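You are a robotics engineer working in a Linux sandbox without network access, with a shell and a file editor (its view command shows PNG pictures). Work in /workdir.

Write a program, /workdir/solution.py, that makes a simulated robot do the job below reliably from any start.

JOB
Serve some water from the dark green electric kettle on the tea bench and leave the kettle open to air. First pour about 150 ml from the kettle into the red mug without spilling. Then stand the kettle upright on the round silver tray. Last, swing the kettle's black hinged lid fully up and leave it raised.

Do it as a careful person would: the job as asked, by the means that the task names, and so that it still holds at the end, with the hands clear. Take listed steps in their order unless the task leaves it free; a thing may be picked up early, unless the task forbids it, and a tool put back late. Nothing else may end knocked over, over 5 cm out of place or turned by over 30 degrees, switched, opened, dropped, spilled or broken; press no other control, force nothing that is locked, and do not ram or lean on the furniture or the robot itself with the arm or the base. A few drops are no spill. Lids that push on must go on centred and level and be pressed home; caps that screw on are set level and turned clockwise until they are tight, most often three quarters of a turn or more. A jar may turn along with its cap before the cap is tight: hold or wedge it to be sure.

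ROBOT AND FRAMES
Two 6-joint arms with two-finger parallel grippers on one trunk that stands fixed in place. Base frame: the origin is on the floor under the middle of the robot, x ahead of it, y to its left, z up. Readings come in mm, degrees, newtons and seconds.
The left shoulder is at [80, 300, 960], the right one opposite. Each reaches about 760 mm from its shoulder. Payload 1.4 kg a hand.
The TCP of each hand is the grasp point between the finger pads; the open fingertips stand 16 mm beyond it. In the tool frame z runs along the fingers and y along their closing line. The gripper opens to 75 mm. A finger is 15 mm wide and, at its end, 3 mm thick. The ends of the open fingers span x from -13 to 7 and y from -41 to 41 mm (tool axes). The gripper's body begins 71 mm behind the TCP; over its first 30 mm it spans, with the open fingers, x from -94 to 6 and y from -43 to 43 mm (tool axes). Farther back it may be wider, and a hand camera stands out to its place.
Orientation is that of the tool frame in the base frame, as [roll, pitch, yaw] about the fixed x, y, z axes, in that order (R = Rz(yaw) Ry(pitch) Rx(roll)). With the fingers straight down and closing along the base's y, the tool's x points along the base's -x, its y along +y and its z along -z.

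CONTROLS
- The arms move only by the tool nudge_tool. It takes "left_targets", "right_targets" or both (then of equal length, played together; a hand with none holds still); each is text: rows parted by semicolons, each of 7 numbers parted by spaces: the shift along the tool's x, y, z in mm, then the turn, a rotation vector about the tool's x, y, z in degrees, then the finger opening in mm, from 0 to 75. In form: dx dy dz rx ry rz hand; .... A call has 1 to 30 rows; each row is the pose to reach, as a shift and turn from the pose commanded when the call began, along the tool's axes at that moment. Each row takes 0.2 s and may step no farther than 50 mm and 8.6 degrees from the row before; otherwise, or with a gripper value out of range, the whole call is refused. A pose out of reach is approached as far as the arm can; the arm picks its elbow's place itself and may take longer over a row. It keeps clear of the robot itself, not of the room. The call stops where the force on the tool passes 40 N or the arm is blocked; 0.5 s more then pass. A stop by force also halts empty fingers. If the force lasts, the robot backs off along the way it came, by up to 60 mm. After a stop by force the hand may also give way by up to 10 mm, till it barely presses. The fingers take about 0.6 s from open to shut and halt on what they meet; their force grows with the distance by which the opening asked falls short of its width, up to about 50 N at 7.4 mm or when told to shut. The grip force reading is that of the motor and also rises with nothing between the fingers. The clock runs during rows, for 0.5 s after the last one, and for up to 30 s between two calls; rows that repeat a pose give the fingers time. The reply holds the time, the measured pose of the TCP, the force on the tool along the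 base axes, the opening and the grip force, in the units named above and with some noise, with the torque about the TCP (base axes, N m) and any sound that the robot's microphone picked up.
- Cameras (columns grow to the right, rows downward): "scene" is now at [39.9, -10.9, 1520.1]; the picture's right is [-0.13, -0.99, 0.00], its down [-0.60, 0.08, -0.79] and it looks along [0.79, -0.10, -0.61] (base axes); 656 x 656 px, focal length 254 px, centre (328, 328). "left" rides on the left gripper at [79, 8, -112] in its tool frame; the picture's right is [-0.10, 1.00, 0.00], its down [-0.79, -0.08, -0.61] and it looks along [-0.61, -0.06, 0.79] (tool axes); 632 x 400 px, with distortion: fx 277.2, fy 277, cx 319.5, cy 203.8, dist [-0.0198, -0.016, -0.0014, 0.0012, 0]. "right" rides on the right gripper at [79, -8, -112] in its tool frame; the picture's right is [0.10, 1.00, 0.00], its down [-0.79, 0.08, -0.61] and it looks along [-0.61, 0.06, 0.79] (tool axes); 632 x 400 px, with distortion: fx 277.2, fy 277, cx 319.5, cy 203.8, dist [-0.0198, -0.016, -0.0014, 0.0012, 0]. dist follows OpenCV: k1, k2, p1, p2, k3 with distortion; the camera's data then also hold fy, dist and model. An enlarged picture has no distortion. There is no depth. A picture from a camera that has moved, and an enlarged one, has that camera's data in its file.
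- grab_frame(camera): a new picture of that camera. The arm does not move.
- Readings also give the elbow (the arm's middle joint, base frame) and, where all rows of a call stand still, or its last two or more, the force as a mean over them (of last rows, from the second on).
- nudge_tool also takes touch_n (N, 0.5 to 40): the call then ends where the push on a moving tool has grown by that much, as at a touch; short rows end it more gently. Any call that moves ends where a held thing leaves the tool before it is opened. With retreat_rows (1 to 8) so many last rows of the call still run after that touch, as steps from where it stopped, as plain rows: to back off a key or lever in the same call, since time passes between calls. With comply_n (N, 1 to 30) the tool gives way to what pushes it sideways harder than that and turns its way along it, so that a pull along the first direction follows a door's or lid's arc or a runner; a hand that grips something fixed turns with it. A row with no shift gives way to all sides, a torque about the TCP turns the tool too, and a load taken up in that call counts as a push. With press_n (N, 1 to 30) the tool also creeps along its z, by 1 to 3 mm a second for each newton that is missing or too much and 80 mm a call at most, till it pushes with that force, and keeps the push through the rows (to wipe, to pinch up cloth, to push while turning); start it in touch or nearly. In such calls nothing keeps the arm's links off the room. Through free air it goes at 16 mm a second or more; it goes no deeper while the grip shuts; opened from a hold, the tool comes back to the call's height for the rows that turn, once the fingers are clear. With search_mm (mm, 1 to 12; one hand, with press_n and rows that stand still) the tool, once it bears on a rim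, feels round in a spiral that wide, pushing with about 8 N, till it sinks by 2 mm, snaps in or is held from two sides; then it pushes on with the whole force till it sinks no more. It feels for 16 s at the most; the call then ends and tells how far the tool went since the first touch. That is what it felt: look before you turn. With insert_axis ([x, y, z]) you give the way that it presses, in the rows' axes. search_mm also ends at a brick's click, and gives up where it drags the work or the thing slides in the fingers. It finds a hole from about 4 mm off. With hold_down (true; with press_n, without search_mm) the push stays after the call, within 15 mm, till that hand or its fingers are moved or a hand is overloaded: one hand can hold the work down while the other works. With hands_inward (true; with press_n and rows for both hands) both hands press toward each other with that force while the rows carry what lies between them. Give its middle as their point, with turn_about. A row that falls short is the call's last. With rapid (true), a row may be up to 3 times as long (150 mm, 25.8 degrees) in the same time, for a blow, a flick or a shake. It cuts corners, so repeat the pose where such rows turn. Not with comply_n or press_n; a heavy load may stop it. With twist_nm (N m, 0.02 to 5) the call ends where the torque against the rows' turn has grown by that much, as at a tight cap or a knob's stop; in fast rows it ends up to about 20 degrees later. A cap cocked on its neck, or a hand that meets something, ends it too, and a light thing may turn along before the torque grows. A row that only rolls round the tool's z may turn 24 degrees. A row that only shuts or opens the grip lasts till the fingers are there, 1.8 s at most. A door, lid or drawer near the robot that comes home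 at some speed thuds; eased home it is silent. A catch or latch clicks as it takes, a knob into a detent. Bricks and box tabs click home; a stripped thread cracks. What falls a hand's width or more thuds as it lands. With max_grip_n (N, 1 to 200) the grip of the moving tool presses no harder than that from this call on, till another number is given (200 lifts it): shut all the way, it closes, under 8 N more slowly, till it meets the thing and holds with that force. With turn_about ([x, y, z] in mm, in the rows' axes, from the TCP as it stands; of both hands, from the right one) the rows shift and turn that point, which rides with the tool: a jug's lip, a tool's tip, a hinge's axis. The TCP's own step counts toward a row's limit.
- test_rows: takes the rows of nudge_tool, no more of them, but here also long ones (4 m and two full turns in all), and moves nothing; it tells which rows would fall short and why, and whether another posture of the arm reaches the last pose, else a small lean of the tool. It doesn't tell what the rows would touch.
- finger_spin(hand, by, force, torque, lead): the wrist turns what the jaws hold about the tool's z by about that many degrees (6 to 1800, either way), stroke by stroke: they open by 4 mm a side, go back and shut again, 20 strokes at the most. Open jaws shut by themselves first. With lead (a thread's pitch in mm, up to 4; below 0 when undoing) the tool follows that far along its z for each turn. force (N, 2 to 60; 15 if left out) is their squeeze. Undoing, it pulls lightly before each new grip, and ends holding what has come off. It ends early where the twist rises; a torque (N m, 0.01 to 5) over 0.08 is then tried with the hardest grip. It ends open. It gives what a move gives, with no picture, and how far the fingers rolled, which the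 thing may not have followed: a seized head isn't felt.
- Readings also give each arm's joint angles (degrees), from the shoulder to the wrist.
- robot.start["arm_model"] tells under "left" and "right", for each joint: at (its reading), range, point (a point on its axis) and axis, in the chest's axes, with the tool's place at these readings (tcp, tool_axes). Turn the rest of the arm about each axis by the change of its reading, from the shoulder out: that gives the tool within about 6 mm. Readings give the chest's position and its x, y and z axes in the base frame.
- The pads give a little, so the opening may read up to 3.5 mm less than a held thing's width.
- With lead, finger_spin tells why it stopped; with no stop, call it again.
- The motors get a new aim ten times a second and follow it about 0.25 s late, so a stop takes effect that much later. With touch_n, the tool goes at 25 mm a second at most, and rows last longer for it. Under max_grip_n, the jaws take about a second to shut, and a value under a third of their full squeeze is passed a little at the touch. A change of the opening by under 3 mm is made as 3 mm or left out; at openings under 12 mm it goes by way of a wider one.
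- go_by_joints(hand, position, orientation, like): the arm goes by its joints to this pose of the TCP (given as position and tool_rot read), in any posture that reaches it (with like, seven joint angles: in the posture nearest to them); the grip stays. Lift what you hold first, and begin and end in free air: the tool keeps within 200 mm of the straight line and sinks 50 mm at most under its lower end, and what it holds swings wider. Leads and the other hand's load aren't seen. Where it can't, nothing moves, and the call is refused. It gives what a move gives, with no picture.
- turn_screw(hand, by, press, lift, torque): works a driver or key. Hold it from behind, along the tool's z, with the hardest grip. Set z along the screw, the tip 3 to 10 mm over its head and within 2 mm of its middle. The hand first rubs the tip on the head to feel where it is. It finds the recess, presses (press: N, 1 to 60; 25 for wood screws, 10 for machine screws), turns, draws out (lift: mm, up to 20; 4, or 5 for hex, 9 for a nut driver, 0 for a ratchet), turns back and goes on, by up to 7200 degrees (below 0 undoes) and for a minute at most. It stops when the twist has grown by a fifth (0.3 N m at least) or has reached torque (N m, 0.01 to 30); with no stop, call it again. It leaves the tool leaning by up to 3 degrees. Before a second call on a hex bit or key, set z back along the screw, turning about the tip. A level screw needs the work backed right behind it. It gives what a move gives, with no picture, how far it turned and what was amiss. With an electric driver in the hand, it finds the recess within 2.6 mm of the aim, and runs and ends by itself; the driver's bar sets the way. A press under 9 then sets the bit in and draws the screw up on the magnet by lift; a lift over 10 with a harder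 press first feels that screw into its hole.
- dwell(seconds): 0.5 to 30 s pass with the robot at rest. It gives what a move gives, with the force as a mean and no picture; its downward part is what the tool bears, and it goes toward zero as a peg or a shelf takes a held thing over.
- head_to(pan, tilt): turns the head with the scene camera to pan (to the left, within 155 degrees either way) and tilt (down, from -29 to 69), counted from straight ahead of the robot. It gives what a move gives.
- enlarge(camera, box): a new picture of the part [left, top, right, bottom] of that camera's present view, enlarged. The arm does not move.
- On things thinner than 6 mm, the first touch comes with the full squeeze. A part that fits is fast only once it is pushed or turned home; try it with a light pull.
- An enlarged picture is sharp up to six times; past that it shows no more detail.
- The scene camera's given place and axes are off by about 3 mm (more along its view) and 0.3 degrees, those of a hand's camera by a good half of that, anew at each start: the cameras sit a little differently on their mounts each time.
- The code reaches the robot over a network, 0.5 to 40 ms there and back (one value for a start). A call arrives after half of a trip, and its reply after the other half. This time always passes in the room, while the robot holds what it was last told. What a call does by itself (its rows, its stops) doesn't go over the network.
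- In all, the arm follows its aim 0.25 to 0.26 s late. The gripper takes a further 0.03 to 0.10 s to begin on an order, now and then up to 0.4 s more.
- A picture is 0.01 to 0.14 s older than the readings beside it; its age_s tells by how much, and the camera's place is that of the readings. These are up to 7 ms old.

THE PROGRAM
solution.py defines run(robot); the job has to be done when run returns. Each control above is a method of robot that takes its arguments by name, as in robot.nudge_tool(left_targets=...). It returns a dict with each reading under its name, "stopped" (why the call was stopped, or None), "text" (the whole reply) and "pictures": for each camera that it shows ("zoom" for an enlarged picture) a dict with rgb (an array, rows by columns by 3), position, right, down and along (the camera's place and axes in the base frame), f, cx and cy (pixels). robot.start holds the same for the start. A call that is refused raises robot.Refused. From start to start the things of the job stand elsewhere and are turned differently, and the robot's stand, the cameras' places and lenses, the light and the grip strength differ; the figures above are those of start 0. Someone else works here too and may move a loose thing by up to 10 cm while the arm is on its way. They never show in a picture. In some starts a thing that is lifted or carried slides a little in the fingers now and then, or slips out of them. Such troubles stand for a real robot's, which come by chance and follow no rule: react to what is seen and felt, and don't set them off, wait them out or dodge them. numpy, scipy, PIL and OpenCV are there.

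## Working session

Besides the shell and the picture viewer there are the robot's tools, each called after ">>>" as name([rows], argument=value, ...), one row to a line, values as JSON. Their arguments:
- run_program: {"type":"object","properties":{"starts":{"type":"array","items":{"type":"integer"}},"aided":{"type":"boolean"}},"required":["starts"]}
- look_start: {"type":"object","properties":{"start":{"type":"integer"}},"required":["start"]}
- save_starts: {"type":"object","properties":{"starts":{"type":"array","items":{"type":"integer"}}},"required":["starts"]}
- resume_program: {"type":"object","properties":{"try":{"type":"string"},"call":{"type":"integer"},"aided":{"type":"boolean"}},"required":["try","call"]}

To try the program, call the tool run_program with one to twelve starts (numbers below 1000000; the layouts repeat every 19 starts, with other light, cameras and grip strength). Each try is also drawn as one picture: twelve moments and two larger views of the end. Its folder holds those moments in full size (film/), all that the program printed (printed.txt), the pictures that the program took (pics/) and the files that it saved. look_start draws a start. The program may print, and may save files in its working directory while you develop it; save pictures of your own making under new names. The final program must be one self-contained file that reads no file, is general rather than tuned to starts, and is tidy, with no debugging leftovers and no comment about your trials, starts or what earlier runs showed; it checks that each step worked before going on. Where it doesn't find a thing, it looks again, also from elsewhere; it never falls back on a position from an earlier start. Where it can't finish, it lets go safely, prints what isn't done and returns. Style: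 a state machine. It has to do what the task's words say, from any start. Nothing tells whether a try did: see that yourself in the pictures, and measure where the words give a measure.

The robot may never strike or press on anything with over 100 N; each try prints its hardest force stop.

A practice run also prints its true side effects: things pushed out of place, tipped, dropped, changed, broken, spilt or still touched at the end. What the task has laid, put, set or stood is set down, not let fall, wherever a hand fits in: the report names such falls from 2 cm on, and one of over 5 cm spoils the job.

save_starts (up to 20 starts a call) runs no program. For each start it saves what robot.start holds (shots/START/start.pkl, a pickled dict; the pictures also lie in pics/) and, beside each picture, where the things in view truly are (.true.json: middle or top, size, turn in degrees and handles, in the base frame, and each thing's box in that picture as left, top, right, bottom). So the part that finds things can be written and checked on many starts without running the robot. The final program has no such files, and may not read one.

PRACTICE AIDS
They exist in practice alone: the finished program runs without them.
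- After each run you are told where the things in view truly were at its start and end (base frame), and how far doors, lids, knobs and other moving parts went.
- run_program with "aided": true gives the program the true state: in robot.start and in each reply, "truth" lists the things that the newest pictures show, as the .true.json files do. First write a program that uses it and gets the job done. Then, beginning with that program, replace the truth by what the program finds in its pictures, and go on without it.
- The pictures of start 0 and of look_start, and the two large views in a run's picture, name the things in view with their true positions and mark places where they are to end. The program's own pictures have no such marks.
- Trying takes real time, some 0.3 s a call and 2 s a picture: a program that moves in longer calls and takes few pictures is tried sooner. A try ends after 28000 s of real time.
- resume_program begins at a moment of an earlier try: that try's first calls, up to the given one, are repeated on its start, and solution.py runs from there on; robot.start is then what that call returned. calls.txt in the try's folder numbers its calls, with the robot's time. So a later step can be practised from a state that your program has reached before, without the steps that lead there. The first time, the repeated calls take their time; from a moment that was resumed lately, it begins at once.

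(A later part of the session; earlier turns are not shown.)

```bash
cd /workdir && wc -l src/*.py && cat build.sh && cat src/g_job.py
```

```text
  191 src/a_math.py
  149 src/c_vision.py
  201 src/d_things.py
  206 src/e_arm.py
  214 src/f_plan.py
  385 src/g_job.py
   58 src/x_truth.py
  168 src/y_dev.py
 1572 total
#!/bin/bash
cd /workdir; cat src/a_math.py src/c_vision.py src/d_things.py src/e_arm.py src/f_plan.py src/g_job.py > solution.py
for f in "$@"; do cat $f >> solution.py; done; python3 -m py_compile solution.py

# ---------------------------------------------------------------- the job

SERVING, ML_PER_DEGREE = 150.0, 21.0
OPENING = 52.0


class Job:
    """A state machine. Each state does one step, checks it, and returns the next state."""

    def __init__(self, robot):
        self.robot = robot
        self.left, self.right = self.arms = Arm(robot, "left"), Arm(robot, "right")
        self.head, self.layout = Head(robot, self.arms), Layout()
        self.engaged = {}           # the arms whose fingers are at the kettle, and how deep
        self.held = None            # the kettle's pose in the right tool's frame, while it is carried
        self.tipping = None         # the kettle's tilt, while its spout is over the mug
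        self.wrist = CARRY_WRIST
        self.water = 0.0            # ml seen in the mug
        self.poured = self.lid_touched = self.unlatched = False
        self.troubles = self.rounds = 0

    def run(self):
        state = self.prepare
        while state:
            try:
                state = state()
            except (Trouble, self.robot.Refused) as trouble:
                print("Trouble in %s: %s" % (state.__name__, trouble))
                self.troubles += 1
                state = self.recover if self.troubles < 9 else self.give_up if self.troubles < 12 else None
        print("\n".join("Not done: " + step for step in self.steps_left()) or "Done: about %.0f ml poured." % self.water)

    def steps_left(self):
        layout = self.layout
        steps = {"pouring the water into the mug": self.water > SERVING - 20,
                 "standing the kettle on the tray": self.held is None and layout.kettle is not None and layout.on_tray(),
                 "raising the lid": layout.lid > LID_OPEN - 7}
        return [step for step, done in steps.items() if not done]

    # ------------------------------------------------------------ states

    def prepare(self):
        for arm in self.arms:
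            arm.follow(list(np.linspace(arm.goal, arm.rest, 30)[1:]), Arm.FREE)
        return self.survey

    def survey(self):
        """Finds the things anew, with the hands clear, and chooses the next step by what it sees."""
        layout = self.layout
        kettle = mug = tray = None
        for pan, tilt in ((0, 45), (22, 40), (-22, 40), (0, 58)):
            self.robot.head_to(pan=pan, tilt=tilt)
            self.head.wide()
            kettle = self.find_kettle() if kettle is None else kettle
            mug = self.find_mug() if mug is None else mug
            tray = self.find_tray() if tray is None else tray
            if kettle is not None and mug is not None and tray is not None:
                break
        else:
            raise Trouble("the kettle, the mug and the tray are not all to be seen")
        layout.kettle, layout.mug, layout.tray = kettle, mug, tray
        layout.edge = layout.edge or front_edge(self.head.whole, [kettle[:3, 3], mug, tray])
        self.rounds += 1
        if self.rounds > 16 or self.troubles > 6:
            return None
        if not (self.poured and layout.on_tray()):
            return self.take if layout.can_take(self.right.links, kettle) else self.turn
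        if layout.lid > LID_OPEN - 7:
            return None
        return self.swing if self.unlatched or layout.lid > 10 else self.unlatch

    def turn(self):
        """Slides the kettle round on the bench so that the right hand can take it."""
        arm, grip, path = self.layout.turning(self.arms)
        self.grasp(arm, grip)
        self.slide(arm, grip, path)
        self.let_go(arm)
        self.park(arm)
        return self.survey

    def take(self):
        right, layout = self.right, self.layout
        self.grasp(right, CARRY_GRIP, SINK)
        self.slide(right, CARRY_GRIP, layout.slide_to(carried(right.links, np.zeros(3), layout.lifting_spot(right.links))))
        self.held = inv(CARRY_GRIP)
        if self.poured:
            return self.place
        self.haul(self.before_mug(), 1)
        return self.carry

    def carry(self):
        """Brings the kettle, tilted but not yet pouring, above the place from which it pours."""
        right = self.right
        self.mug_moved()
        right.trace(self.layout.route(right.links, right.target, self.before_mug()), Arm.LOADED, self.load())
        right.settle(5)
        return self.aim

    def aim(self):
        """Sets the left camera where it sees into the mug, and lines it up by the mug."""
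        left, right, layout = self.left, self.right, self.layout
        tools = [right.target] + [self.tipped(layout.mug, tilt) for tilt in (FIRST_TILT, 75, 100)]
        others = np.vstack([right.links.balls(right.joints_for(T), right.width) for T in tools])
        viewpoint = layout.viewpoint(left, [T @ self.held for T in tools[1:]], np.vstack([others, self.kettle_balls()]))
        left.travel(viewpoint, layout.clearance(right.balls(), self.kettle_balls()), 0.0)
        left.settle()
        if self.mug_moved():
            self.park(left)
            return self.carry
        mug, mouth = shift(*layout.mug), shift(z=MUG_HEIGHT)
        view = left.look(right.balls())
        reds = sorted(patches(view, RED, BENCH + 45, 1500, 14000), key=lambda place: np.linalg.norm(place - layout.mug))
        view = left.look(right.balls(), (reds + [layout.mug])[0], 130)
        seen = self.mug_in(view, [shift(*place[:2], BENCH) for place in reds[:1]] + around(mug, 30))
        left.correct(seen @ mouth, mug @ mouth, 10.0)
        left.follow([viewpoint], Arm.GENTLE)
        return self.pour

    def pour(self):
        """Tilts in steps that cannot overfill the mug, keeping the spout over it, till the mug holds the serving."""
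        left, right, layout = self.left, self.right, self.layout
        mug, in_hand, place = shift(*layout.mug), self.held, layout.mug
        self.tipping = FIRST_TILT
        right.line(self.tipped(place, self.tipping), Arm.LOADED)
        right.settle(3)
        for _ in range(120):
            mouth = apply(mug, MUG_HEIGHT * UP)
            view = left.look(right.balls(), (mouth + apply(right.pose @ in_hand, [-20, 0, 160])) / 2, 160)
            mug = self.mug_in(view, around(mug, 25))
            kettle = best_fit(view, kettle_model, around(right.pose @ in_hand, 25), spread(10, 3, SPOUT))
            if kettle is None:
                raise Trouble("the kettle is not seen over the mug")
            in_hand = inv(right.pose) @ kettle
            view.balls = np.vstack([view.balls, placed(kettle, KETTLE_BALLS[2:4])])
            least, most = water_in(view, mug)
            self.water = max(self.water, least)
            if self.water > SERVING - 6 or self.tipping >= LAST_TILT:
                break
            wanted = apply(right.target @ self.held, SPOUT) - place - MUG_HEIGHT * UP
            miss = wanted - (apply(kettle, SPOUT) - apply(mug, MUG_HEIGHT * UP))
            place = place + 0.8 * miss
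            step = max(min(8, 60 - self.tipping), np.clip(0.75 * (SERVING - most) / ML_PER_DEGREE, 0.3, 2))
            self.tip(place, self.tipping + step * (np.linalg.norm(miss) < 9))
            if self.tipping > 60:
                right.read(self.robot.dwell(seconds=2.5))
        self.poured = True
        self.tip(place, FIRST_TILT)
        self.tipping = None
        self.park(left)
        return self.place

    def place(self):
        right, layout = self.right, self.layout
        self.tray_moved()
        self.haul(shift(z=LIFT) @ layout.landing(self.arms, self.held) @ inv(self.held), -1)
        if self.tray_moved():
            return self.place
        self.set_down(layout.landing(self.arms, self.held))
        self.park(right)
        return self.survey

    def unlatch(self):
        """Tugs at the knob, harder each time, while the right hand holds the kettle down, till the lid comes free."""
        left, right, K = self.left, self.right, self.layout.kettle
        hold, knob = self.lid_grips()
        self.grasp(right, hold, SINK)
        self.grasp(left, lid_pose(self.layout.lid) @ knob)
        left.centre, right.centre = apply(inv(knob), KNOB), np.array([0, 0, -12 - SINK])
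        self.lid_touched, pull = True, 0.0
        for most in (5, 12, 16, 20, 24, 28, 32):
            pulls = np.r_[np.linspace(pull, most, 11)[1:], [most] * 6, np.linspace(most, 3, 11)[1:]]
            nudge(self.robot, {arm: [arm.aim(arm.goal, tug(K, pull)[i]) for pull in pulls] for i, arm in enumerate(self.arms)})
            pull = pulls[-1]
            self.unlatched = left.pose[2, 3] > left.target[2, 3] + 15
            if self.unlatched:
                break
        left.line(shift(z=8 * self.unlatched) @ left.target, Arm.CREEP)
        self.release()
        if not self.unlatched:
            raise Trouble("the lid does not come free")
        return self.survey

    def swing(self):
        """Leads the unlatched lid by its knob round the hinge, up to its stop."""
        left, layout = self.left, self.layout
        knob = self.lid_grips()[1]
        self.grasp(left, lid_pose(layout.lid) @ knob)
        K = left.target @ inv(lid_pose(layout.lid) @ knob)
        for angle in (min(layout.lid + 25, LID_OPEN), LID_OPEN + 10):
            left.trace([K @ lid_pose(a) @ knob for a in np.linspace(layout.lid, angle, 16)], Arm.GENTLE)
            if apply(inv(K), left.pose[:3, 3])[2] < KNOB[2] + 10:
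                self.unlatched = False
                raise Trouble("the lid does not rise")
            layout.lid = min(angle, LID_OPEN)
        self.let_go(left, 46.0)
        self.park(left)
        return self.survey

    def recover(self):
        """Goes on with the kettle if it is still in the hand; else clears the hands and looks again."""
        self.poured = self.poured or self.water > SERVING - 20
        if self.held is None or self.right.width < 12:
            self.held = self.tipping = None
            self.release()
            return self.survey
        if self.tipping is not None:
            self.tip_back()
        self.park(self.left)
        return self.place if self.poured or self.troubles > 4 else self.carry

    def give_up(self):
        """Stands the kettle where it last stood, and lets go."""
        if self.held is not None and self.right.width >= 12:
            self.set_down(self.layout.kettle)
        self.held = None
        self.release()

    # ------------------------------------------------------------ looking

    def find_kettle(self):
        for place in patches(self.head.whole, GREEN, BENCH + 85, 3000, 60000)[:3]:
            view = self.head.close(place + 40 * UP, 240)
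            kettle = kettle_near(view, place, (0.0, LID_OPEN) if self.lid_touched else (0.0,))
            if kettle is None:
                continue
            if self.lid_touched:
                self.layout.lid = lid_angle(view, kettle)
            if self.layout.kettle is None:
                self.head.rise += BENCH - kettle[2, 3]
                self.head.whole.frame[2, 3] += BENCH - kettle[2, 3]
                kettle[2, 3] = BENCH
            return standing(kettle[:3, 3], bearing(kettle[:, 0]))

    def find_mug(self):
        for place in patches(self.head.whole, RED, BENCH + 45, 1500, 14000)[:4]:
            view = self.head.close(place, 130, self.kettle_balls())
            mug = best_fit(view, mug_model, around(shift(*place[:2], BENCH), 15), spread([20, 20, 6], [0.3, 0.3, 0.01]))
            if mug is not None:
                return np.r_[mug[:2, 3], BENCH]

    def find_tray(self):
        for place in round_places(self.head.whole):
            view = self.head.close(place, 170, self.kettle_balls())
            tray = best_fit(view, tray_model, [shift(*place[:2], BENCH)], spread([12, 12, 1], [0.3, 0.3, 0.01]))
            if tray is not None:
                return np.r_[tray[:2, 3], BENCH]

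    def mug_moved(self):
        self.head.wide()
        before, now = self.layout.mug, self.find_mug()
        if now is not None and np.linalg.norm(now - before) > 12:
            self.layout.mug = now
        return self.layout.mug is not before

    def tray_moved(self):
        self.head.wide()
        before, now = self.layout.tray, self.find_tray()
        if now is not None and np.linalg.norm(now - before) > 8:
            self.layout.tray = now
        return self.layout.tray is not before

    def mug_in(self, view, guesses):
        mug = best_fit(view, mug_model, guesses, spread(20, [2, 2, 0.01], MUG_HEIGHT * UP))
        if mug is None:
            raise Trouble("the left camera does not see the mug")
        return mug

    def kettle_balls(self):
        if self.held is not None:
            return placed(self.right.pose @ self.held, KETTLE_BALLS)
        return NOTHING if self.layout.kettle is None else self.layout.kettle_balls()

    def check_load(self):
        """Sees that the kettle hangs in the hand, and how."""
        believed = self.right.pose @ self.held
        view = self.head.close(apply(believed, 110 * UP), 200)
        kettle = best_fit(view, partial(kettle_model, lid=self.layout.lid), around(believed, 15), spread(10, 4, BAR))
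        if kettle is None or self.right.width < 12:
            raise Trouble("the kettle is not seen in the hand")
        self.held = inv(self.right.pose) @ kettle
        self.right.centre = apply(self.held, MASS_CENTRE)

    # ------------------------------------------------------------ handling

    def other(self, arm):
        return self.right if arm is self.left else self.left

    def load(self):
        return np.r_[(WEIGHT - self.water / 100) * UP, 0, 0, 0]

    def spout(self):
        """Where the spout is, in the frame of a kettle held just as planned."""
        return apply(CARRY_GRIP @ self.held, SPOUT)

    def tipped(self, mug, tilt):
        return pouring(self.right.links, self.spout(), mug, tilt, self.wrist) @ CARRY_GRIP

    def before_mug(self):
        self.wrist = self.layout.pouring_wrist(self.right.links, self.spout())
        return self.tipped(self.layout.mug, FIRST_TILT)

    def tip(self, mug, tilt):
        tilts = np.linspace(self.tipping, tilt, int(abs(tilt - self.tipping) / 2) + 2)[1:]
        self.right.trace([self.tipped(mug, t) for t in tilts], Arm.CREEP if tilt >= self.tipping else Arm.LOADED, self.load())
        self.tipping = tilt

    def tip_back(self):
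        self.tip(self.layout.mug, FIRST_TILT)
        self.tipping = None

    def lid_grips(self):
        score, hold, knob = self.layout.opening(self.arms, self.layout.kettle)
        if score < 0:
            raise Trouble("the hands cannot get at the lid")
        return hold, knob

    def grasp(self, arm, grip, sink=0.0):
        """Takes the kettle by the grip, lining the hand up by its camera on the way."""
        layout, others = self.layout, self.other(arm).balls()
        K, model = layout.kettle, partial(kettle_model, lid=layout.lid)
        arm.travel(arm.joints_for(backed(K @ grip, FAR, sink)), layout.clearance(layout.kettle_balls(), others), OPENING)
        for distance, scatter, limit in ((FAR, 15, 45), (NEAR, 5, 15)):
            arm.line(backed(K @ grip, distance, sink), Arm.GENTLE)
            arm.settle()
            seen = best_fit(arm.look(others), model, around(K, scatter), spread(scatter, 1 + scatter / 8, BAR))
            if seen is None or gap(K @ grip, seen @ grip)[0] > limit:
                raise Trouble("the kettle is not where it was")
            arm.correct(seen @ grip, K @ grip)
        self.engaged[arm] = sink
        arm.line(backed(K @ grip, 0, sink), Arm.GENTLE)
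        arm.settle()
        if sink:
            arm.fingers(31.0)
            arm.line(K @ grip, Arm.GENTLE)
            arm.settle(3, 1)
        arm.fingers(0.0)
        if not 14 < arm.width < 32:
            raise Trouble("the %s hand holds %.0f mm" % (arm.side, arm.width))
        arm.relax()

    def slide(self, arm, grip, path):
        """Slides the kettle over the bench, bearing a part of its weight."""
        arm.centre = apply(inv(grip), MASS_CENTRE)
        share = min(0.75, EASY_SAG / max(sag(arm.links, arm.joints_for(K @ grip), inv(grip)) for K in path))
        arm.trace([K @ grip for K in path], Arm.GENTLE, share * self.load())
        self.layout.kettle = standing(np.r_[(arm.pose @ inv(grip))[:2, 3], BENCH], bearing((arm.pose @ inv(grip))[:, 0]))

    def haul(self, goal, order):
        """Carries the kettle toward the goal, to the first (order 1) or last (-1) place where it is easy to bear, and looks at it."""
        right, load = self.right, self.load()
        way = [right.joints_for(T) for T in self.layout.route(right.links, right.target, goal)]
        rest = min(range(len(way))[::order], key=lambda i: max(EASY_SAG, sag(right.links, way[i], self.held, load[2])))
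        right.follow(way[:rest + 1], Arm.LOADED, load)
        right.settle(5)
        self.check_load()

    def set_down(self, K):
        right, T = self.right, K @ inv(self.held)
        right.trace(self.layout.route(right.links, right.target, shift(z=LIFT) @ T) + between(shift(z=LIFT) @ T, T), Arm.GENTLE, NO_LOAD)
        self.layout.kettle, self.held = standing(K[:3, 3], bearing(K[:, 0])), None
        self.let_go(right)

    def let_go(self, arm, opening=36.0):
        if arm.grip < arm.width:
            arm.relax()
        arm.fingers(max(arm.grip, opening))
        T, sink = arm.target, self.engaged.pop(arm)
        arm.trace([backed(T, distance, sink) for distance in np.linspace(0, FAR, 10)], Arm.GENTLE)

    def park(self, arm):
        arm.travel(arm.rest, self.layout.clearance(self.kettle_balls(), self.other(arm).balls()), arm.grip)

    def release(self):
        """Takes both hands off the kettle and out of the way."""
        for arm in self.arms:
            if arm in self.engaged:
                self.let_go(arm)
        if self.layout.kettle is not None:
            for arm in self.arms:
                self.park(arm)


def run(robot):
    Job(robot).run()
```

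```bash
cd /workdir && cat src/f_plan.py
```

```text
# ---------------------------------------------------------------- planning

def handle_grip(angle, pitch, depth=7.0, lower=0.0):
    """The tool on the handle, in the kettle's frame; at angle 0 the fingers point at the kettle's middle."""
    return pose(hand_axes(180 + angle, pitch), BAR - lower * UP) @ shift(z=depth)


def knob_grip(pitch):
    """The tool on the lid's knob, with the fingers along the hinge."""
    return pose(hand_axes(90, pitch), KNOB - 3 * UP) @ shift(z=0.5 * pitch - 1)


NEAR, FAR = 48.0, 88.0      # how far before a grip the hand stops to look
SINK = 22.0                 # how much farther the narrowed fingers go for a deep hold on the handle


def backed(T, distance=FAR, sink=0.0):
    """The tool drawn back from T, and up once the fingers are clear."""
    return shift(z=np.interp(distance, [0, NEAR, FAR], [0, 4, 30])) @ T @ shift(z=-distance - sink)


# The fingers take the handle from the side, so that pouring is a roll of the hand. With the wrist bent far
# aside, the kettle hangs close to the forearm and weighs least on the soft joints.
CARRY_GRIP, CARRY_WRIST = handle_grip(-90, 0, 12 + SINK), -80.0
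WEIGHT, MASS_CENTRE, LIFT = 10.5, np.array([5.0, 0, 75]), 48.0
FIRST_TILT, LAST_TILT = 52.0, 104.0
EASY_SAG = 70.0             # an arm that ends a move much farther than this below its aim counts as blocked


def carried(links, point, place, tilt=0.0, wrist=CARRY_WRIST):
    """The carried kettle's pose with its point at the place, its spout tilted down, and the wrist bent as given."""
    R = rot([0, 1, 0], -tilt)
    T = pose(R, -R @ point) @ CARRY_GRIP
    yaw = wrist - bearing(T[:3, 2])
    aside = -(rot(UP, yaw) @ apply(T, [-links.OFFSET, 0, -links.HAND]))[1]
    way = place - links.base
    R = rot(UP, yaw + bearing(way) - math.degrees(math.asin(np.clip(aside / math.hypot(way[0], way[1]), -1, 1)))) @ R
    return pose(R, place - R @ point)


def pouring(links, spout, mug, tilt, wrist):
    """The kettle's pose at this tilt, with its spout over the mug and its foot off the bench."""
    over = mug + max(MUG_HEIGHT + 21, SPOUT[2] * math.cos(math.radians(tilt)) + LIFT) * UP
    backward = heading(bearing(carried(links, spout, over, tilt, wrist)[:, 1]) - 90)
    return carried(links, spout, over + np.interp(tilt, [35, 62], [50, 18]) * backward, tilt, wrist)


def sag(links, q, held, weight=WEIGHT):
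    """How far the command must lead the tool to bear the kettle, which has the pose held in the tool's frame."""
    lead = links.offset(q, weight * UP, apply(held, MASS_CENTRE))
    return gap(links.tool(q), links.tool(q + lead))[0]


def tug(K, pull):
    """The loads of the left hand, which pulls the knob of the kettle at K, and of the right one, which keeps the kettle standing."""
    back, hinge = K[:3, 0], K[:3, 1]
    down, across = max(0.0, pull - 4), pull / 4
    couple = 0.014 * pull + 0.1235 * down - 0.117 * across + 0.15
    return np.r_[pull * UP - across * back, 0.5 * hinge], np.r_[across * back - down * UP, -couple * hinge]


class Layout:
    """Where the things stand, and the plans that follow from it."""

    def __init__(self):
        self.kettle = self.mug = self.tray = self.edge = None
        self.lid = 0.0

    def depth(self, points):
        """How far behind the bench's front edge."""
        return points @ self.edge[0] - self.edge[1]

    def kettle_balls(self):
        lid = placed(lid_pose(self.lid), np.array([[0, 0, 200, 62.0]])) if self.lid > 4 else NOTHING
        return placed(self.kettle, np.vstack([KETTLE_BALLS, lid]))

    def on_tray(self):
        return np.linalg.norm((self.kettle[:3, 3] - self.tray)[:2]) < 35 and lean(self.kettle) < 4

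    def clearance(self, *others):
        """A function for the gap that balls leave to the others, the mug, the tray, the bench and all that stands at its back."""
        rim = ring(TRAY_RADIUS - 14, TRAY_HEIGHT - 20)[::6] + self.tray
        things = np.vstack([*others, [*self.mug + 50 * UP, 72], np.column_stack([rim, np.full(len(rim), 20.0)])])

        def gap_left(balls):
            above, depth = balls[:, 2] - balls[:, 3] - BENCH, self.depth(balls[:, :3]) + balls[:, 3]
            return min(room(balls, things), above.min() + 10, np.maximum(above - 250, 280 - depth).min(), (450 - depth).min())

        return gap_left

    def ease(self, links, poses, *others):
        """How freely an arm takes all these poses: the least of its joint margins and of its gaps, a degree for 1.5 mm."""
        joints = [links.solve(T) for T in poses]
        least = min(map(links.margin, joints))
        if least < 0:
            return least
        gap_left = self.clearance(*others)
        return min(least, min(gap_left(links.balls(q, 54)) for q in joints) / 1.5)

    def lifting_spot(self, links):
        """A free place near the kettle where the arm can bear it."""
        here = self.kettle[:3, 3]
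        if np.linalg.norm(here - self.tray) < TRAY_RADIUS + BODY[0, 0]:
            return here
        steps = np.stack(np.meshgrid(*[np.arange(-240.0, 241, 10)] * 2, [0.0]), -1).reshape(-1, 3)
        ways = here + np.linspace(0, 1, 8)[:, None, None] * steps
        fits = (self.depth(ways[-1]) > min(82, self.depth(here) - 1)) & (self.depth(ways[-1]) < max(self.depth(here), 130) + 1)
        for thing in (self.tray, self.mug):
            fits &= (np.linalg.norm(ways - thing, axis=2) > min(230, np.linalg.norm(here - thing) - 1)).all(0)
        reach = np.linalg.norm(ways[-1] - links.base, axis=1)
        cost = np.maximum(reach - 570, 0) + np.maximum(470 - reach, 0) + 0.3 * np.linalg.norm(steps, axis=1)
        return ways[-1][np.argmin(np.where(fits, cost, np.inf))]

    def slide_to(self, goal):
        """The kettle's poses on the bench from here to the goal, with the handle passing on the robot's side."""
        here, a, b = self.kettle[:3, 3], bearing(self.kettle[:, 0]) % 360, bearing(goal[:, 0]) % 360
        n = int(max(abs(b - a) / 4, np.linalg.norm(goal[:3, 3] - here) / 12)) + 2
        return [standing(here + s * (goal[:3, 3] - here), a + s * (b - a)) for s in np.linspace(0, 1, n)]

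    def can_take(self, links, K):
        T = K @ CARRY_GRIP
        return self.ease(links, [T, backed(T, FAR, SINK)]) > 4 and -74 < links.solve(T)[4] < 30 and links.margin(links.solve(T)) > 8

    def turning(self, arms):
        """The arm, grip and slide that bring the kettle farthest toward where the right arm can take it."""
        right = arms[1].links
        path = self.slide_to(carried(right, np.zeros(3), self.lifting_spot(right), wrist=-56))
        options = []
        for arm, angle, pitch in itertools.product(arms, range(-90, 91, 15), (12, 24)):
            grip = handle_grip(angle, pitch)
            least = self.ease(arm.links, [backed(path[0] @ grip)])
            for n, K in enumerate(path):
                T = K @ grip
                least = min(least, self.ease(arm.links, [T]), 105 - abs(wrap(bearing(T[:, 2]) - bearing(self.edge[0]))))
                if least < 6:
                    break
                ease = min(least, self.ease(arm.links, [backed(T)]))
                if n > 0 and ease >= 6:
                    score = 100 * n / (len(path) - 1) + 30 * self.can_take(right, K) + min(ease, 25) - pitch / 3 - abs(angle) / 30
                    options.append((score, arm, grip, path[:n + 1]))
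        if not options:
            raise Trouble("neither hand can get at the kettle's handle")
        return max(options, key=lambda option: option[0])[1:]

    def route(self, links, A, B):
        """Tool poses that carry the kettle from A to above B: low, but over the mug's height wherever that is near."""
        poses = []
        for T in links.arc(A, B):
            foot = apply(T @ inv(CARRY_GRIP), ring(BODY[0, 0], 0))
            need = np.interp(np.linalg.norm((foot - self.mug)[:, :2], axis=1).min(), [170, 270], [MUG_HEIGHT + 20, LIFT])
            poses.append(shift(z=max(0.0, BENCH + need - foot[:, 2].min())) @ T)
        return [T for T in poses[:-1] if links.margin(links.solve(T)) > 0] + poses[-1:]

    def opening(self, arms, K):
        """The best score, with its grips, for the right hand to hold the kettle at K while the left one lifts the lid."""
        left, right = (arm.links for arm in arms)
        options = []
        for angle, pitch in itertools.product(range(-75, -29, 15), (8, 0, -5)):
            hold, knob = handle_grip(angle, 12, 12 + SINK, 20), knob_grip(pitch)
            ease = self.ease(right, [K @ hold, backed(K @ hold, FAR, SINK)])
            if ease > 0:
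                poses = [K @ lid_pose(a) @ knob for a in (0, 30, 60, LID_OPEN + 12)]
                ease = min(ease, self.ease(left, poses[2:] + [backed(poses[-1])]),
                           self.ease(left, poses[:2] + [backed(poses[0])], right.balls(right.solve(K @ hold), 22)))
                options.append((min(ease, 12) + pitch / 4 - angle / 6 - 50 * (ease < 3), hold, knob))
        return max(options, key=lambda option: option[0], default=(-99, None, None))

    def landing(self, arms, held):
        """The kettle's pose on the tray: as upright as the wrist can hold it, and turned so that its lid can be opened."""
        links, now, place = arms[1].links, CARRY_GRIP @ held, self.tray + 4 * UP
        options = []
        for yaw in range(-175, -89, 5):
            upright = standing(place, yaw)
            opening = max(-20, self.opening(arms, upright)[0])
            for share in (1.0, 0.7, 0.4, 0.0):
                K = blend(standing(place, yaw - bearing(now[:, 0])) @ pose(now[:3, :3], np.zeros(3)), upright, share)
                K = shift(z=BODY[0, 0] * math.sin(math.radians(lean(K)))) @ K
                T = K @ inv(held)
                ease = self.ease(links, [T, shift(z=LIFT) @ T, backed(T, NEAR, SINK), backed(T, FAR, SINK)])
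                if ease > 0:
                    options.append((opening - 2 * lean(K) + 3 * min(ease, 6) - max(0, sag(links, links.solve(T), held) - 85) / 3, K))
        if not options:
            raise Trouble("the right arm cannot stand the kettle there")
        return max(options, key=lambda option: option[0])[1]

    def pouring_wrist(self, links, spout):
        """The wrist's bend for pouring: the most that reaches all tilts."""
        def margin(wrist):
            return min(8, *(links.margin(links.solve(pouring(links, spout, self.mug, tilt, wrist) @ CARRY_GRIP))
                            for tilt in (FIRST_TILT, 70, LAST_TILT)))

        return max(range(-72, -19, 6), key=margin)

    def viewpoint(self, arm, kettles, others):
        """Joints from which the arm's camera looks steeply into the mug and sees the kettles' tops well beside its own fingers."""
        links, mouth = arm.links, self.mug + MUG_HEIGHT * UP
        wanted = np.vstack([ring(44, 0)[::15] + mouth] + [apply(K, [SPOUT, KNOB]) for K in kettles])
        gap_left = self.clearance(others, *(placed(K, KETTLE_BALLS) for K in kettles))

        def misfit(q):
            camera, balls = links.tool(q) @ arm.mount, links.balls(q, 0)
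            eye, local = camera[:3, 3], apply(inv(camera), wanted)
            slope = math.degrees(math.asin(unit(eye - mouth)[2]))
            outside = np.maximum(np.abs(local[:, :2] / np.maximum(local[:, 2:], 1)) - [0.88, 0.52], 0).ravel()
            return np.r_[max(0, 54 - slope) / 3, 30 * outside, max(0, 45 - gap_left(balls)) / 2,
                         np.maximum(16 - sight_gaps(eye, wanted, balls[:-len(links.CAMERA)]), 0) / 4,
                         np.maximum(10 - sight_gaps(eye, wanted[:7], others), 0) / 6]

        toward = bearing(mouth - links.base)
        bounds = links.LOW + [8, 8, 27, 8, 8, 6], links.HIGH - 6
        results = [least_squares(misfit, [toward + 10, 40, 32, 20, aside, roll], bounds=bounds, x_scale=10, max_nfev=40)
                   for roll in (-105, -35, 35, 105) for aside in (-30, 20)]
        return min(results, key=lambda result: result.cost).x
```

```bash
cd /workdir && cat src/e_arm.py
```

```text
# ---------------------------------------------------------------- arms and cameras

NO_LOAD = np.zeros(6)


class Trouble(Exception):
    """A step did not go as planned."""


def enlarged(robot, camera, whole, point=None, radius=0.0):
    """A new undistorted picture of all that the view shows, or of a ball in it."""
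    box = np.r_[0, 0, whole.size]
    if point is not None:
        middle, half = whole.project(point), radius * whole.f / max(50.0, apply(inv(whole.frame), point)[2])
        box = np.clip(np.r_[middle - half, middle + half], 0, np.tile(whole.size, 2))
        if min(box[2:] - box[:2]) < 16:
            raise Trouble("the %s camera does not face the work" % camera)
    return robot.enlarge(camera=camera, box=[int(v) for v in box])["pictures"]["zoom"]


def nudge(robot, plans, **options):
    """Plays each arm's rows of commanded poses."""
    reply = robot.nudge_tool(**{arm.side + "_targets": arm.targets(rows) for arm, rows in plans.items()}, **options)
    stop = reply["stopped"] or next((str(reply[key]) for key in reply if "out of reach" in key), None)
    for arm, rows in plans.items():
        arm.read(reply)
        arm.command = rows[-1]
        if stop:
            arm.command, arm.goal, arm.trim, arm.load = arm.reading, arm.joints, np.zeros(6), NO_LOAD
    if stop:
        raise Trouble(stop)


class Arm:
    """One soft arm. It aims past its goal by what its load, its friction and its misread joints take away."""

    FREE, GENTLE, LOADED, CREEP = (42.0, 7.5), (14.0, 4.0), (18.0, 3.0), (5.0, 1.5)     # mm and degrees a row

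    def __init__(self, robot, side):
        self.robot, self.side, self.links = robot, side, Linkage(side)
        self.bias, self.trim = np.zeros(6), np.zeros(6)
        self.load, self.centre = NO_LOAD, np.zeros(3)           # force and couple exerted, and the point of the force
        self.grip = 75.0
        self.read(robot.start)
        self.command, self.goal = self.reading, self.joints
        self.lens = View(robot.start["pictures"][side], NOTHING)
        self.mount = inv(self.reading) @ self.lens.frame
        self.rest = np.array([50 * self.links.sign, -55, 135, 20, 0, 0])

    def read(self, reply):
        key = self.side + "_"
        self.reading = pose(Rotation.from_euler("xyz", reply[key + "tool_rot"], degrees=True).as_matrix(), reply[key + "position"])
        self.angles = self.links.from_reading(reply[key + "joint angles"])
        self.width = reply[key + "grip_width"]

    @property
    def joints(self):
        return self.angles - self.bias

    @property
    def pose(self):
        return self.links.tool(self.joints)

    @property
    def target(self):
        return self.links.tool(self.goal)

    def balls(self):
        return self.links.balls(self.joints, self.width)

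    def look(self, others, point=None, radius=0.0):
        self.lens.frame = self.pose @ self.mount
        view = View(enlarged(self.robot, self.side, self.lens, point, radius),
                    np.vstack([self.balls()[:-len(Linkage.CAMERA)], others]))
        view.frame = self.pose @ inv(self.reading) @ view.frame
        return view

    def correct(self, seen, true, turn=1.0):
        """Takes note that what its camera saw at one pose truly has another; the seen turn is unsure by so many degrees."""
        joints, thing = self.joints, inv(self.pose) @ seen

        def misfit(change):
            D = inv(true) @ self.links.tool(joints + change) @ thing
            return np.r_[D[:3, 3] / 0.3, rotvec(D[:3, :3]) / turn, change / [1.5, 1.5, 1.5, 3, 3, 3]]

        change = least_squares(misfit, np.zeros(6)).x
        self.bias, self.goal = self.bias - change, self.goal + change

    def joints_for(self, T):
        q = self.links.solve(T)
        if self.links.margin(q) < 0:
            raise Trouble("a pose is out of the %s arm's reach" % self.side)
        return q

    def aim(self, q, load):
        q = q + self.bias + self.trim + self.links.offset(q, load[:3], self.centre, load[3:])
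        return self.links.tool(np.clip(q, Linkage.LOW, Linkage.HIGH))

    def targets(self, rows):
        steps = [inv(self.command) @ T for T in rows]
        return "; ".join(" ".join("%.3f" % v for v in (*D[:3, 3], *rotvec(D[:3, :3]), self.grip)) for D in steps)

    def follow(self, path, pace, load=None):
        """Runs through the joint path at the pace, easing in and out. A load is taken up before the path, or given up after it."""
        load = self.load if load is None else load
        ramp = np.linspace(self.load, load, 5)[1:] if (load != self.load).any() else []
        if load[2] > self.load[2]:
            stages = [(self.goal, part) for part in ramp] + [(q, load) for q in path]
        else:
            stages = [(q, self.load) for q in path] + [(path[-1], part) for part in ramp]
        commands = [self.command] + [self.aim(*stage) for stage in stages]
        steps = [max(far / pace[0], angle / pace[1], 1e-6) for far, angle in map(gap, commands[:-1], commands[1:])]
        marks = np.concatenate([[0.0], np.cumsum(steps)])
        calls = math.ceil(marks[-1] * max(np.divide(pace, self.FREE)) / 27)     # rather go faster than halt on the way
        for call in range(calls):
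            length = marks[-1] / calls
            n = min(30, math.ceil(length) + (3 if length > 1.5 else 0))
            speed = np.minimum(np.minimum(np.arange(1, n + 1), np.arange(n, 0, -1)), 4.0)
            rows = []
            for at in length * (call + np.cumsum(speed) / speed.sum()):
                i = min(max(int(np.searchsorted(marks, at)), 1), len(steps))
                rows.append(blend(commands[i - 1], commands[i], min(1.0, (at - marks[i - 1]) / steps[i - 1])))
            nudge(self.robot, {self: rows})
        self.goal, self.load = path[-1], load

    def trace(self, poses, pace, load=None):
        self.follow([self.joints_for(T) for T in poses], pace, load)

    def line(self, T, pace, load=None):
        self.trace(between(self.target, T, 10.0, 2.0), pace, load)

    def settle(self, within=2.0, tries=3):
        """Trims the aim till the joints agree with the goal."""
        for _ in range(tries):
            far, angle = gap(self.pose, self.target)
            if far < within and angle < within / 2:
                return
            self.trim += 0.7 * np.clip(self.goal - self.joints, -4, 4)
            self.follow([self.goal], self.GENTLE)

    def relax(self):
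        """Stops pushing: the place where the tool has got to becomes the goal."""
        self.trim = np.zeros(6)
        self.follow([self.joints], self.GENTLE, NO_LOAD)

    def fingers(self, opening):
        self.grip = opening
        nudge(self.robot, {self: [self.command] * 4})

    def travel(self, goal, clearance, opening):
        """Goes to the joints by a way that keeps clear; clearance tells the gap that a set of balls leaves."""
        start = self.goal

        def gap_at(q):
            return clearance(self.links.balls(q, max(opening, self.width)))

        def leg(a, b):
            return list(np.linspace(a, b, int(np.abs(b - a).max() / 2.5) + 2)[1:])

        ends = [(q, gap_at(q) - 3) for q in (start, goal)]

        def free(a, b):
            return all(gap_at(q) > min(35, *(there + 0.5 * np.abs(q - end).max() for end, there in ends)) for q in leg(a, b))

        def stops():
            if free(start, goal):
                return []
            random = np.random.default_rng(2)
            vias = start + random.uniform(size=(400, 1)) * (goal - start) + random.normal(0, 25, (400, 6)) * random.uniform(0.2, 1.4, (400, 1))
            first, last = [], []
            for via in sorted(vias, key=lambda q: np.linalg.norm(q - start) + np.linalg.norm(q - goal)):
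                if self.links.margin(via) < 8 or gap_at(via) < 35:
                    continue
                out, home = free(start, via), free(via, goal)
                if out and home:
                    return [via]
                for pair in [[via, q] for q in last if out] + [[q, via] for q in first if home]:
                    if free(*pair):
                        return pair
                first, last = first + [via] * out, last + [via] * home
            raise Trouble("the %s arm finds no free way" % self.side)

        corners = [start, *stops(), goal]
        self.grip, self.trim = opening, np.zeros(6)
        for a, b in zip(corners, corners[1:]):
            self.follow(leg(a, b), self.FREE)


class Head:
    """The scene camera, with its height set right by things that stand on the bench."""

    def __init__(self, robot, arms):
        self.robot, self.arms, self.rise, self.whole = robot, arms, 0.0, None

    def view(self, picture, others=NOTHING):
        view = View(picture, np.vstack([arm.balls() for arm in self.arms] + [others]))
        view.frame[2, 3] += self.rise
        return view

    def wide(self):
        self.whole = self.view(self.robot.grab_frame(camera="scene")["pictures"]["scene"])
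        return self.whole

    def close(self, point, radius, others=NOTHING):
        return self.view(enlarged(self.robot, "scene", self.whole, point, radius), others)
```

```bash
cd /workdir && cat src/d_things.py
```

```text
# ---------------------------------------------------------------- the things

BENCH = 920.0       # height of the bench top

# The kettle's frame stands on the middle of its foot, with x toward the handle.
BODY = np.array([[77.5, 16.5], [69.2, 105], [60, 194]])
HANDLE = np.array([[x, 0, z] for x, z in [(64, 178), (100, 178), (111, 175), (119.5, 166.5), (123, 155), (125.7, 70),
                                          (123, 59), (115, 51), (104, 48), (78, 48)]])
BAR = np.array([123.5, 0, 126])
SPOUT = np.array([-81.5, 0, 196])
LIP = [r * heading(a) + 197 * UP for r, a in [(60.5, 140), (63.3, 156), (73.5, 168), (80, 174), (81.5, 180),
                                              (80, 186), (73.5, 192), (63.3, 204), (60.5, 220)]]
GAUGE = np.array([r * heading(a) + z * UP for r, a, z in [(76, -113, 32.5), (65, -113, 144.5), (65, -93, 144.5),
                                                          (76, -93, 32.5), (76, -113, 32.5)]])
SWITCH = np.array([[100, -10, 28], [123, -10, 28], [123, 10, 28], [100, 10, 28]]) @ rot(UP, -59).T
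LID = np.vstack([ring(56.8, 200.5, -135.5, 135.5), [56.8 * heading(-135.5) + 200.5 * UP]])
KNOB, KNOB_RADII = np.array([-14.0, 0, 223]), np.array([12.5, 12.5, 7])
HINGE, LID_OPEN = np.array([59.3, 0, 199]), 82.0
KETTLE_BALLS = np.array([[0, 0, 45, 86], [0, 0, 110, 76], [0, 0, 170, 68], [-14, 0, 218, 18], [-68, 0, 186, 20],
                         [112, 0, 56, 24], [124, 0, 95, 22], [124, 0, 132, 22], [108, 0, 170, 24], [57, -96, 26, 20.0]])

MUG_RADIUS, MUG_BORE, MUG_HEIGHT, MUG_DEPTH = 39.4, 35.6, 97.5, 92.0
ML_PER_MM = 3.9
TRAY_RADIUS, TRAY_FLOOR, TRAY_HEIGHT = 115.5, 68.5, 19.0


def lid_pose(angle):
    return shift(*HINGE) @ pose(rot([0, 1, 0], angle), np.zeros(3)) @ shift(*-HINGE)


def in_body(points):
    z = points[..., 2]
    top = np.where(points[..., 0] > -42, 199, 192)
    return (np.hypot(points[..., 0], points[..., 1]) < np.interp(z, BODY[:, 1], BODY[:, 0]) - 1.5) & (z > 0) & (z < top)


def in_kettle(points, lid):
    x, y, z = np.moveaxis(points, -1, 0)
    across, up = x - 102 + 0.03 * (z - 113), np.abs(z - 113) - 43
    handle = np.hypot(np.hypot(np.maximum(across, 0), np.maximum(up, 0)) + np.minimum(np.maximum(across, up), 0) - 22, y) < 11
    local = apply(inv(lid_pose(lid)), points)
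    cover = (np.hypot(local[..., 0], local[..., 1]) < 58) & (local[..., 0] > -42) & (np.abs(local[..., 2] - 199) < 4.5)
    return in_body(points) | (handle & (x > 60)) | cover | ((((local - KNOB) / KNOB_RADII) ** 2).sum(-1) < 1)


def green_parts(eye):
    return np.vstack([flanks(eye, BODY, GREEN), outline(eye, ring(*BODY[0]), GREEN, 1e4 * UP),
                      outline(eye, ring(*BODY[2], -135, 135), GREEN, -1e4 * UP)])


def lid_parts(eye, lid):
    T = lid_pose(lid)
    eye = apply(inv(T), eye)
    rows = np.vstack([outline(eye, LID, EDGE, 200 * UP, 3), rounded(eye, KNOB, KNOB_RADII)])
    return np.column_stack([apply(T, rows[:, :3]), rows[:, 3:6] @ T[:3, :3].T, rows[:, 6]])


def body_model(eye):
    return unhidden(eye, green_parts(eye), in_body)


def lid_model(eye, lid):
    return unhidden(eye, lid_parts(eye, lid), lambda points: in_kettle(points, lid))


def kettle_model(eye, lid=0.0):
    rows = np.vstack([green_parts(eye), lid_parts(eye, lid), outline(eye, HANDLE, EDGE, radius=11),
                      outline(eye, GAUGE, EDGE, GAUGE[:4].mean(0)), outline(eye, SWITCH, EDGE, SWITCH.mean(0), 2),
                      outline(eye, LIP, EDGE, 197 * UP, step=3)])
    return unhidden(eye, rows, lambda points: in_kettle(points, lid))


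def mug_model(eye):
    near, top = bearing(eye), MUG_HEIGHT * UP
    bore = outline(eye, ring(MUG_BORE, MUG_HEIGHT), RED, top, step=2.5) * [1, 1, 1, -1, -1, -1, 1]
    return np.vstack([bore, flanks(eye, [[38.2, 8], [38.8, MUG_HEIGHT]], RED),
                      outline(eye, ring(MUG_RADIUS, MUG_HEIGHT, near + 95, near + 265), RED, top, step=2.5),
                      outline(eye, ring(38.2, 4, near - 80, near + 80), RED, top)])


def tray_model(eye):
    return np.vstack([outline(eye, ring(TRAY_RADIUS, TRAY_HEIGHT), EDGE, TRAY_HEIGHT * UP),
                      outline(eye, ring(TRAY_FLOOR, 4), EDGE, 4 * UP, step=8)])


def agreement(view, model, T):
    """How much of the model's visible outline lies on edges, from 0 to 1."""
    offsets = np.linspace(-4, 4, 17)
    rows, peaks = view.edges(model, T, offsets)
    return (peaks @ np.exp(-0.5 * (offsets / 1.5) ** 2)).sum() / max(len(rows), 30)


def patches(view, cue, height, least, most):
    """The places at this height of the picture's green or red patches that cover so many square mm and lie within reach."""
    count, _, stats, middles = cv2.connectedComponentsWithStats((view.cues[..., cue] > 0.6).astype(np.uint8))
    found = []
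    for i in range(1, count):
        place = view.on_level(middles[i], height)
        depth = apply(inv(view.frame), place)[2]
        area = stats[i, cv2.CC_STAT_AREA] * (depth / view.f) ** 2
        if depth > 0 and least < area < most and 200 < place[0] < 850 and abs(place[1]) < 650:
            found.append((area, place))
    return [place for _, place in sorted(found, key=lambda item: -item[0])]


def from_above(view, z):
    """The picture's log brightness as a map at the height z, 2 mm a cell, and the cells' places."""
    places = np.stack(np.meshgrid(np.arange(150.0, 900, 2), np.arange(-640.0, 640, 2), [z], indexing="ij"), -1)[:, :, 0]
    return view.sample(view.cues, places)[..., EDGE], places


def round_places(view):
    """The likeliest places of a bright disc of the tray's size."""
    light, places = from_above(view, BENCH + TRAY_HEIGHT)
    light = cv2.GaussianBlur(light, (0, 0), 1.2)
    pad = int(TRAY_RADIUS / 2) + 6
    light = np.pad(light, pad, mode="edge")
    score = np.zeros(places.shape[:2], np.float32)
    for direction in ring(1, 0)[::2, :2]:
        inner, outer = (np.roll(light, -np.rint(direction * r / 2).astype(int), (0, 1))[pad:-pad, pad:-pad]
                        for r in (TRAY_RADIUS - 5, TRAY_RADIUS + 6))
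        score += np.clip(inner - outer, -0.3, 0.3)
    found = []
    for _ in range(3):
        i, j = np.unravel_index(score.argmax(), score.shape)
        found.append(places[i, j])
        score[max(i - 20, 0):i + 20, max(j - 20, 0):j + 20] = -np.inf
    return found


def front_edge(view, things):
    """The bench's front edge, the first long straight line in front of the things: its inward normal and its offset."""
    best, sides = None, np.arange(-450.0, 450, 6)
    for angle in np.arange(-16, 16.1, 0.5):
        normal, along = heading(angle), heading(angle + 90)
        offsets = np.arange(min(p @ normal for p in things) - 30, 150, -2)
        if len(offsets) < 10:
            continue
        light = view.sample(view.cues, offsets[:, None, None] * normal + sides[:, None] * along + BENCH * UP)[..., EDGE]
        steps = np.abs(np.median(light[2:] - light[:-2], axis=1))
        if best is None or (steps ** 2).sum() > best[0]:
            best = (steps ** 2).sum(), normal, offsets[1 + np.argmax(steps > min(0.12, 0.5 * steps.max()))]
    return best and best[1:]


def wall_colours(view, mug):
    """Depths below the mug's rim, and at each the blueness of the inner wall where the view shows it."""
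    eye = apply(inv(mug), view.frame[:3, 3])
    depths = np.arange(4.0, MUG_DEPTH - 1)
    wall = ring(MUG_BORE, MUG_HEIGHT, bearing(eye) + 120, bearing(eye) + 240) - depths[:, None, None] * UP
    mouth = wall + (eye - wall) * ((MUG_HEIGHT - wall[..., 2:]) / (eye[2] - wall[..., 2:]))
    wall = apply(mug, wall)
    seen = (np.hypot(mouth[..., 0], mouth[..., 1]) < MUG_BORE - 1.8) & view.shows(wall.reshape(-1, 3)).reshape(wall.shape[:2])
    logs = view.sample(view.logs, wall)
    rows = np.flatnonzero(seen.sum(1) >= 6)
    return depths[rows], np.array([np.median((logs[i, :, 2] - logs[i, :, 0])[seen[i]]) for i in rows])


def water_in(view, mug):
    """The least and the most water, in ml, that the view into the mug allows."""
    depths, blue = wall_colours(view, mug)
    if len(depths) < 20:
        return 0.0, math.inf
    steps = np.array([blue[i + 1:i + 4].mean() - blue[max(0, i - 4):i - 1].mean() for i in range(12, len(blue) - 2)])
    if steps.max() < 0.05:
        return 0.0, (MUG_DEPTH - depths[-4]) * ML_PER_MM
    i = 12 + steps.argmax()
    rises = np.maximum(np.diff(blue[i - 3:i + 3]), 0)
    water = (MUG_DEPTH - (depths[i - 3:i + 2] + 0.5) @ rises / rises.sum()) * ML_PER_MM
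    return water, water


def best_fit(view, model, guesses, unsure, reaches=(25.0, 8.0, 3.0)):
    """The best of the fits from these guesses, or None where too little of its outline is found."""
    fits = []
    for guess in guesses:
        fits.append(fit([view], model, guess, unsure, reaches))
        if fits[-1][1] > 0.8 * max(fits[-1][2], 120):
            break
    T, found, total = max(fits, key=lambda result: result[1] - 0.35 * result[2])
    return T if found > 0.5 * max(total, 80) else None


def around(T, distance):
    """The pose, and the same shifted to six sides."""
    return [T] + [shift(*distance * (heading(a) + 0.5 * (-1) ** (a // 60) * UP)) @ T for a in range(0, 360, 60)]


def kettle_near(view, place, lids):
    """The pose of a standing kettle near the place."""
    body = best_fit(view, body_model, around(shift(*place[:2], BENCH), 30), spread([25, 25, 6], [0.3, 0.3, 0.01]))
    if body is None:
        return None
    options = [(partial(kettle_model, lid=lid), standing(body[:3, 3], yaw)) for lid in lids for yaw in range(0, 360, 5)]
    options.sort(key=lambda option: -agreement(view, *option))
    return best_fit(view, options[0][0], [T for _, T in options[:3]], spread([5, 5, 6], [1, 1, 4]), (8.0, 3.0))


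def lid_angle(view, kettle):
    return max(range(0, int(LID_OPEN) + 7, 2), key=lambda lid: agreement(view, partial(lid_model, lid=lid), kettle))
```

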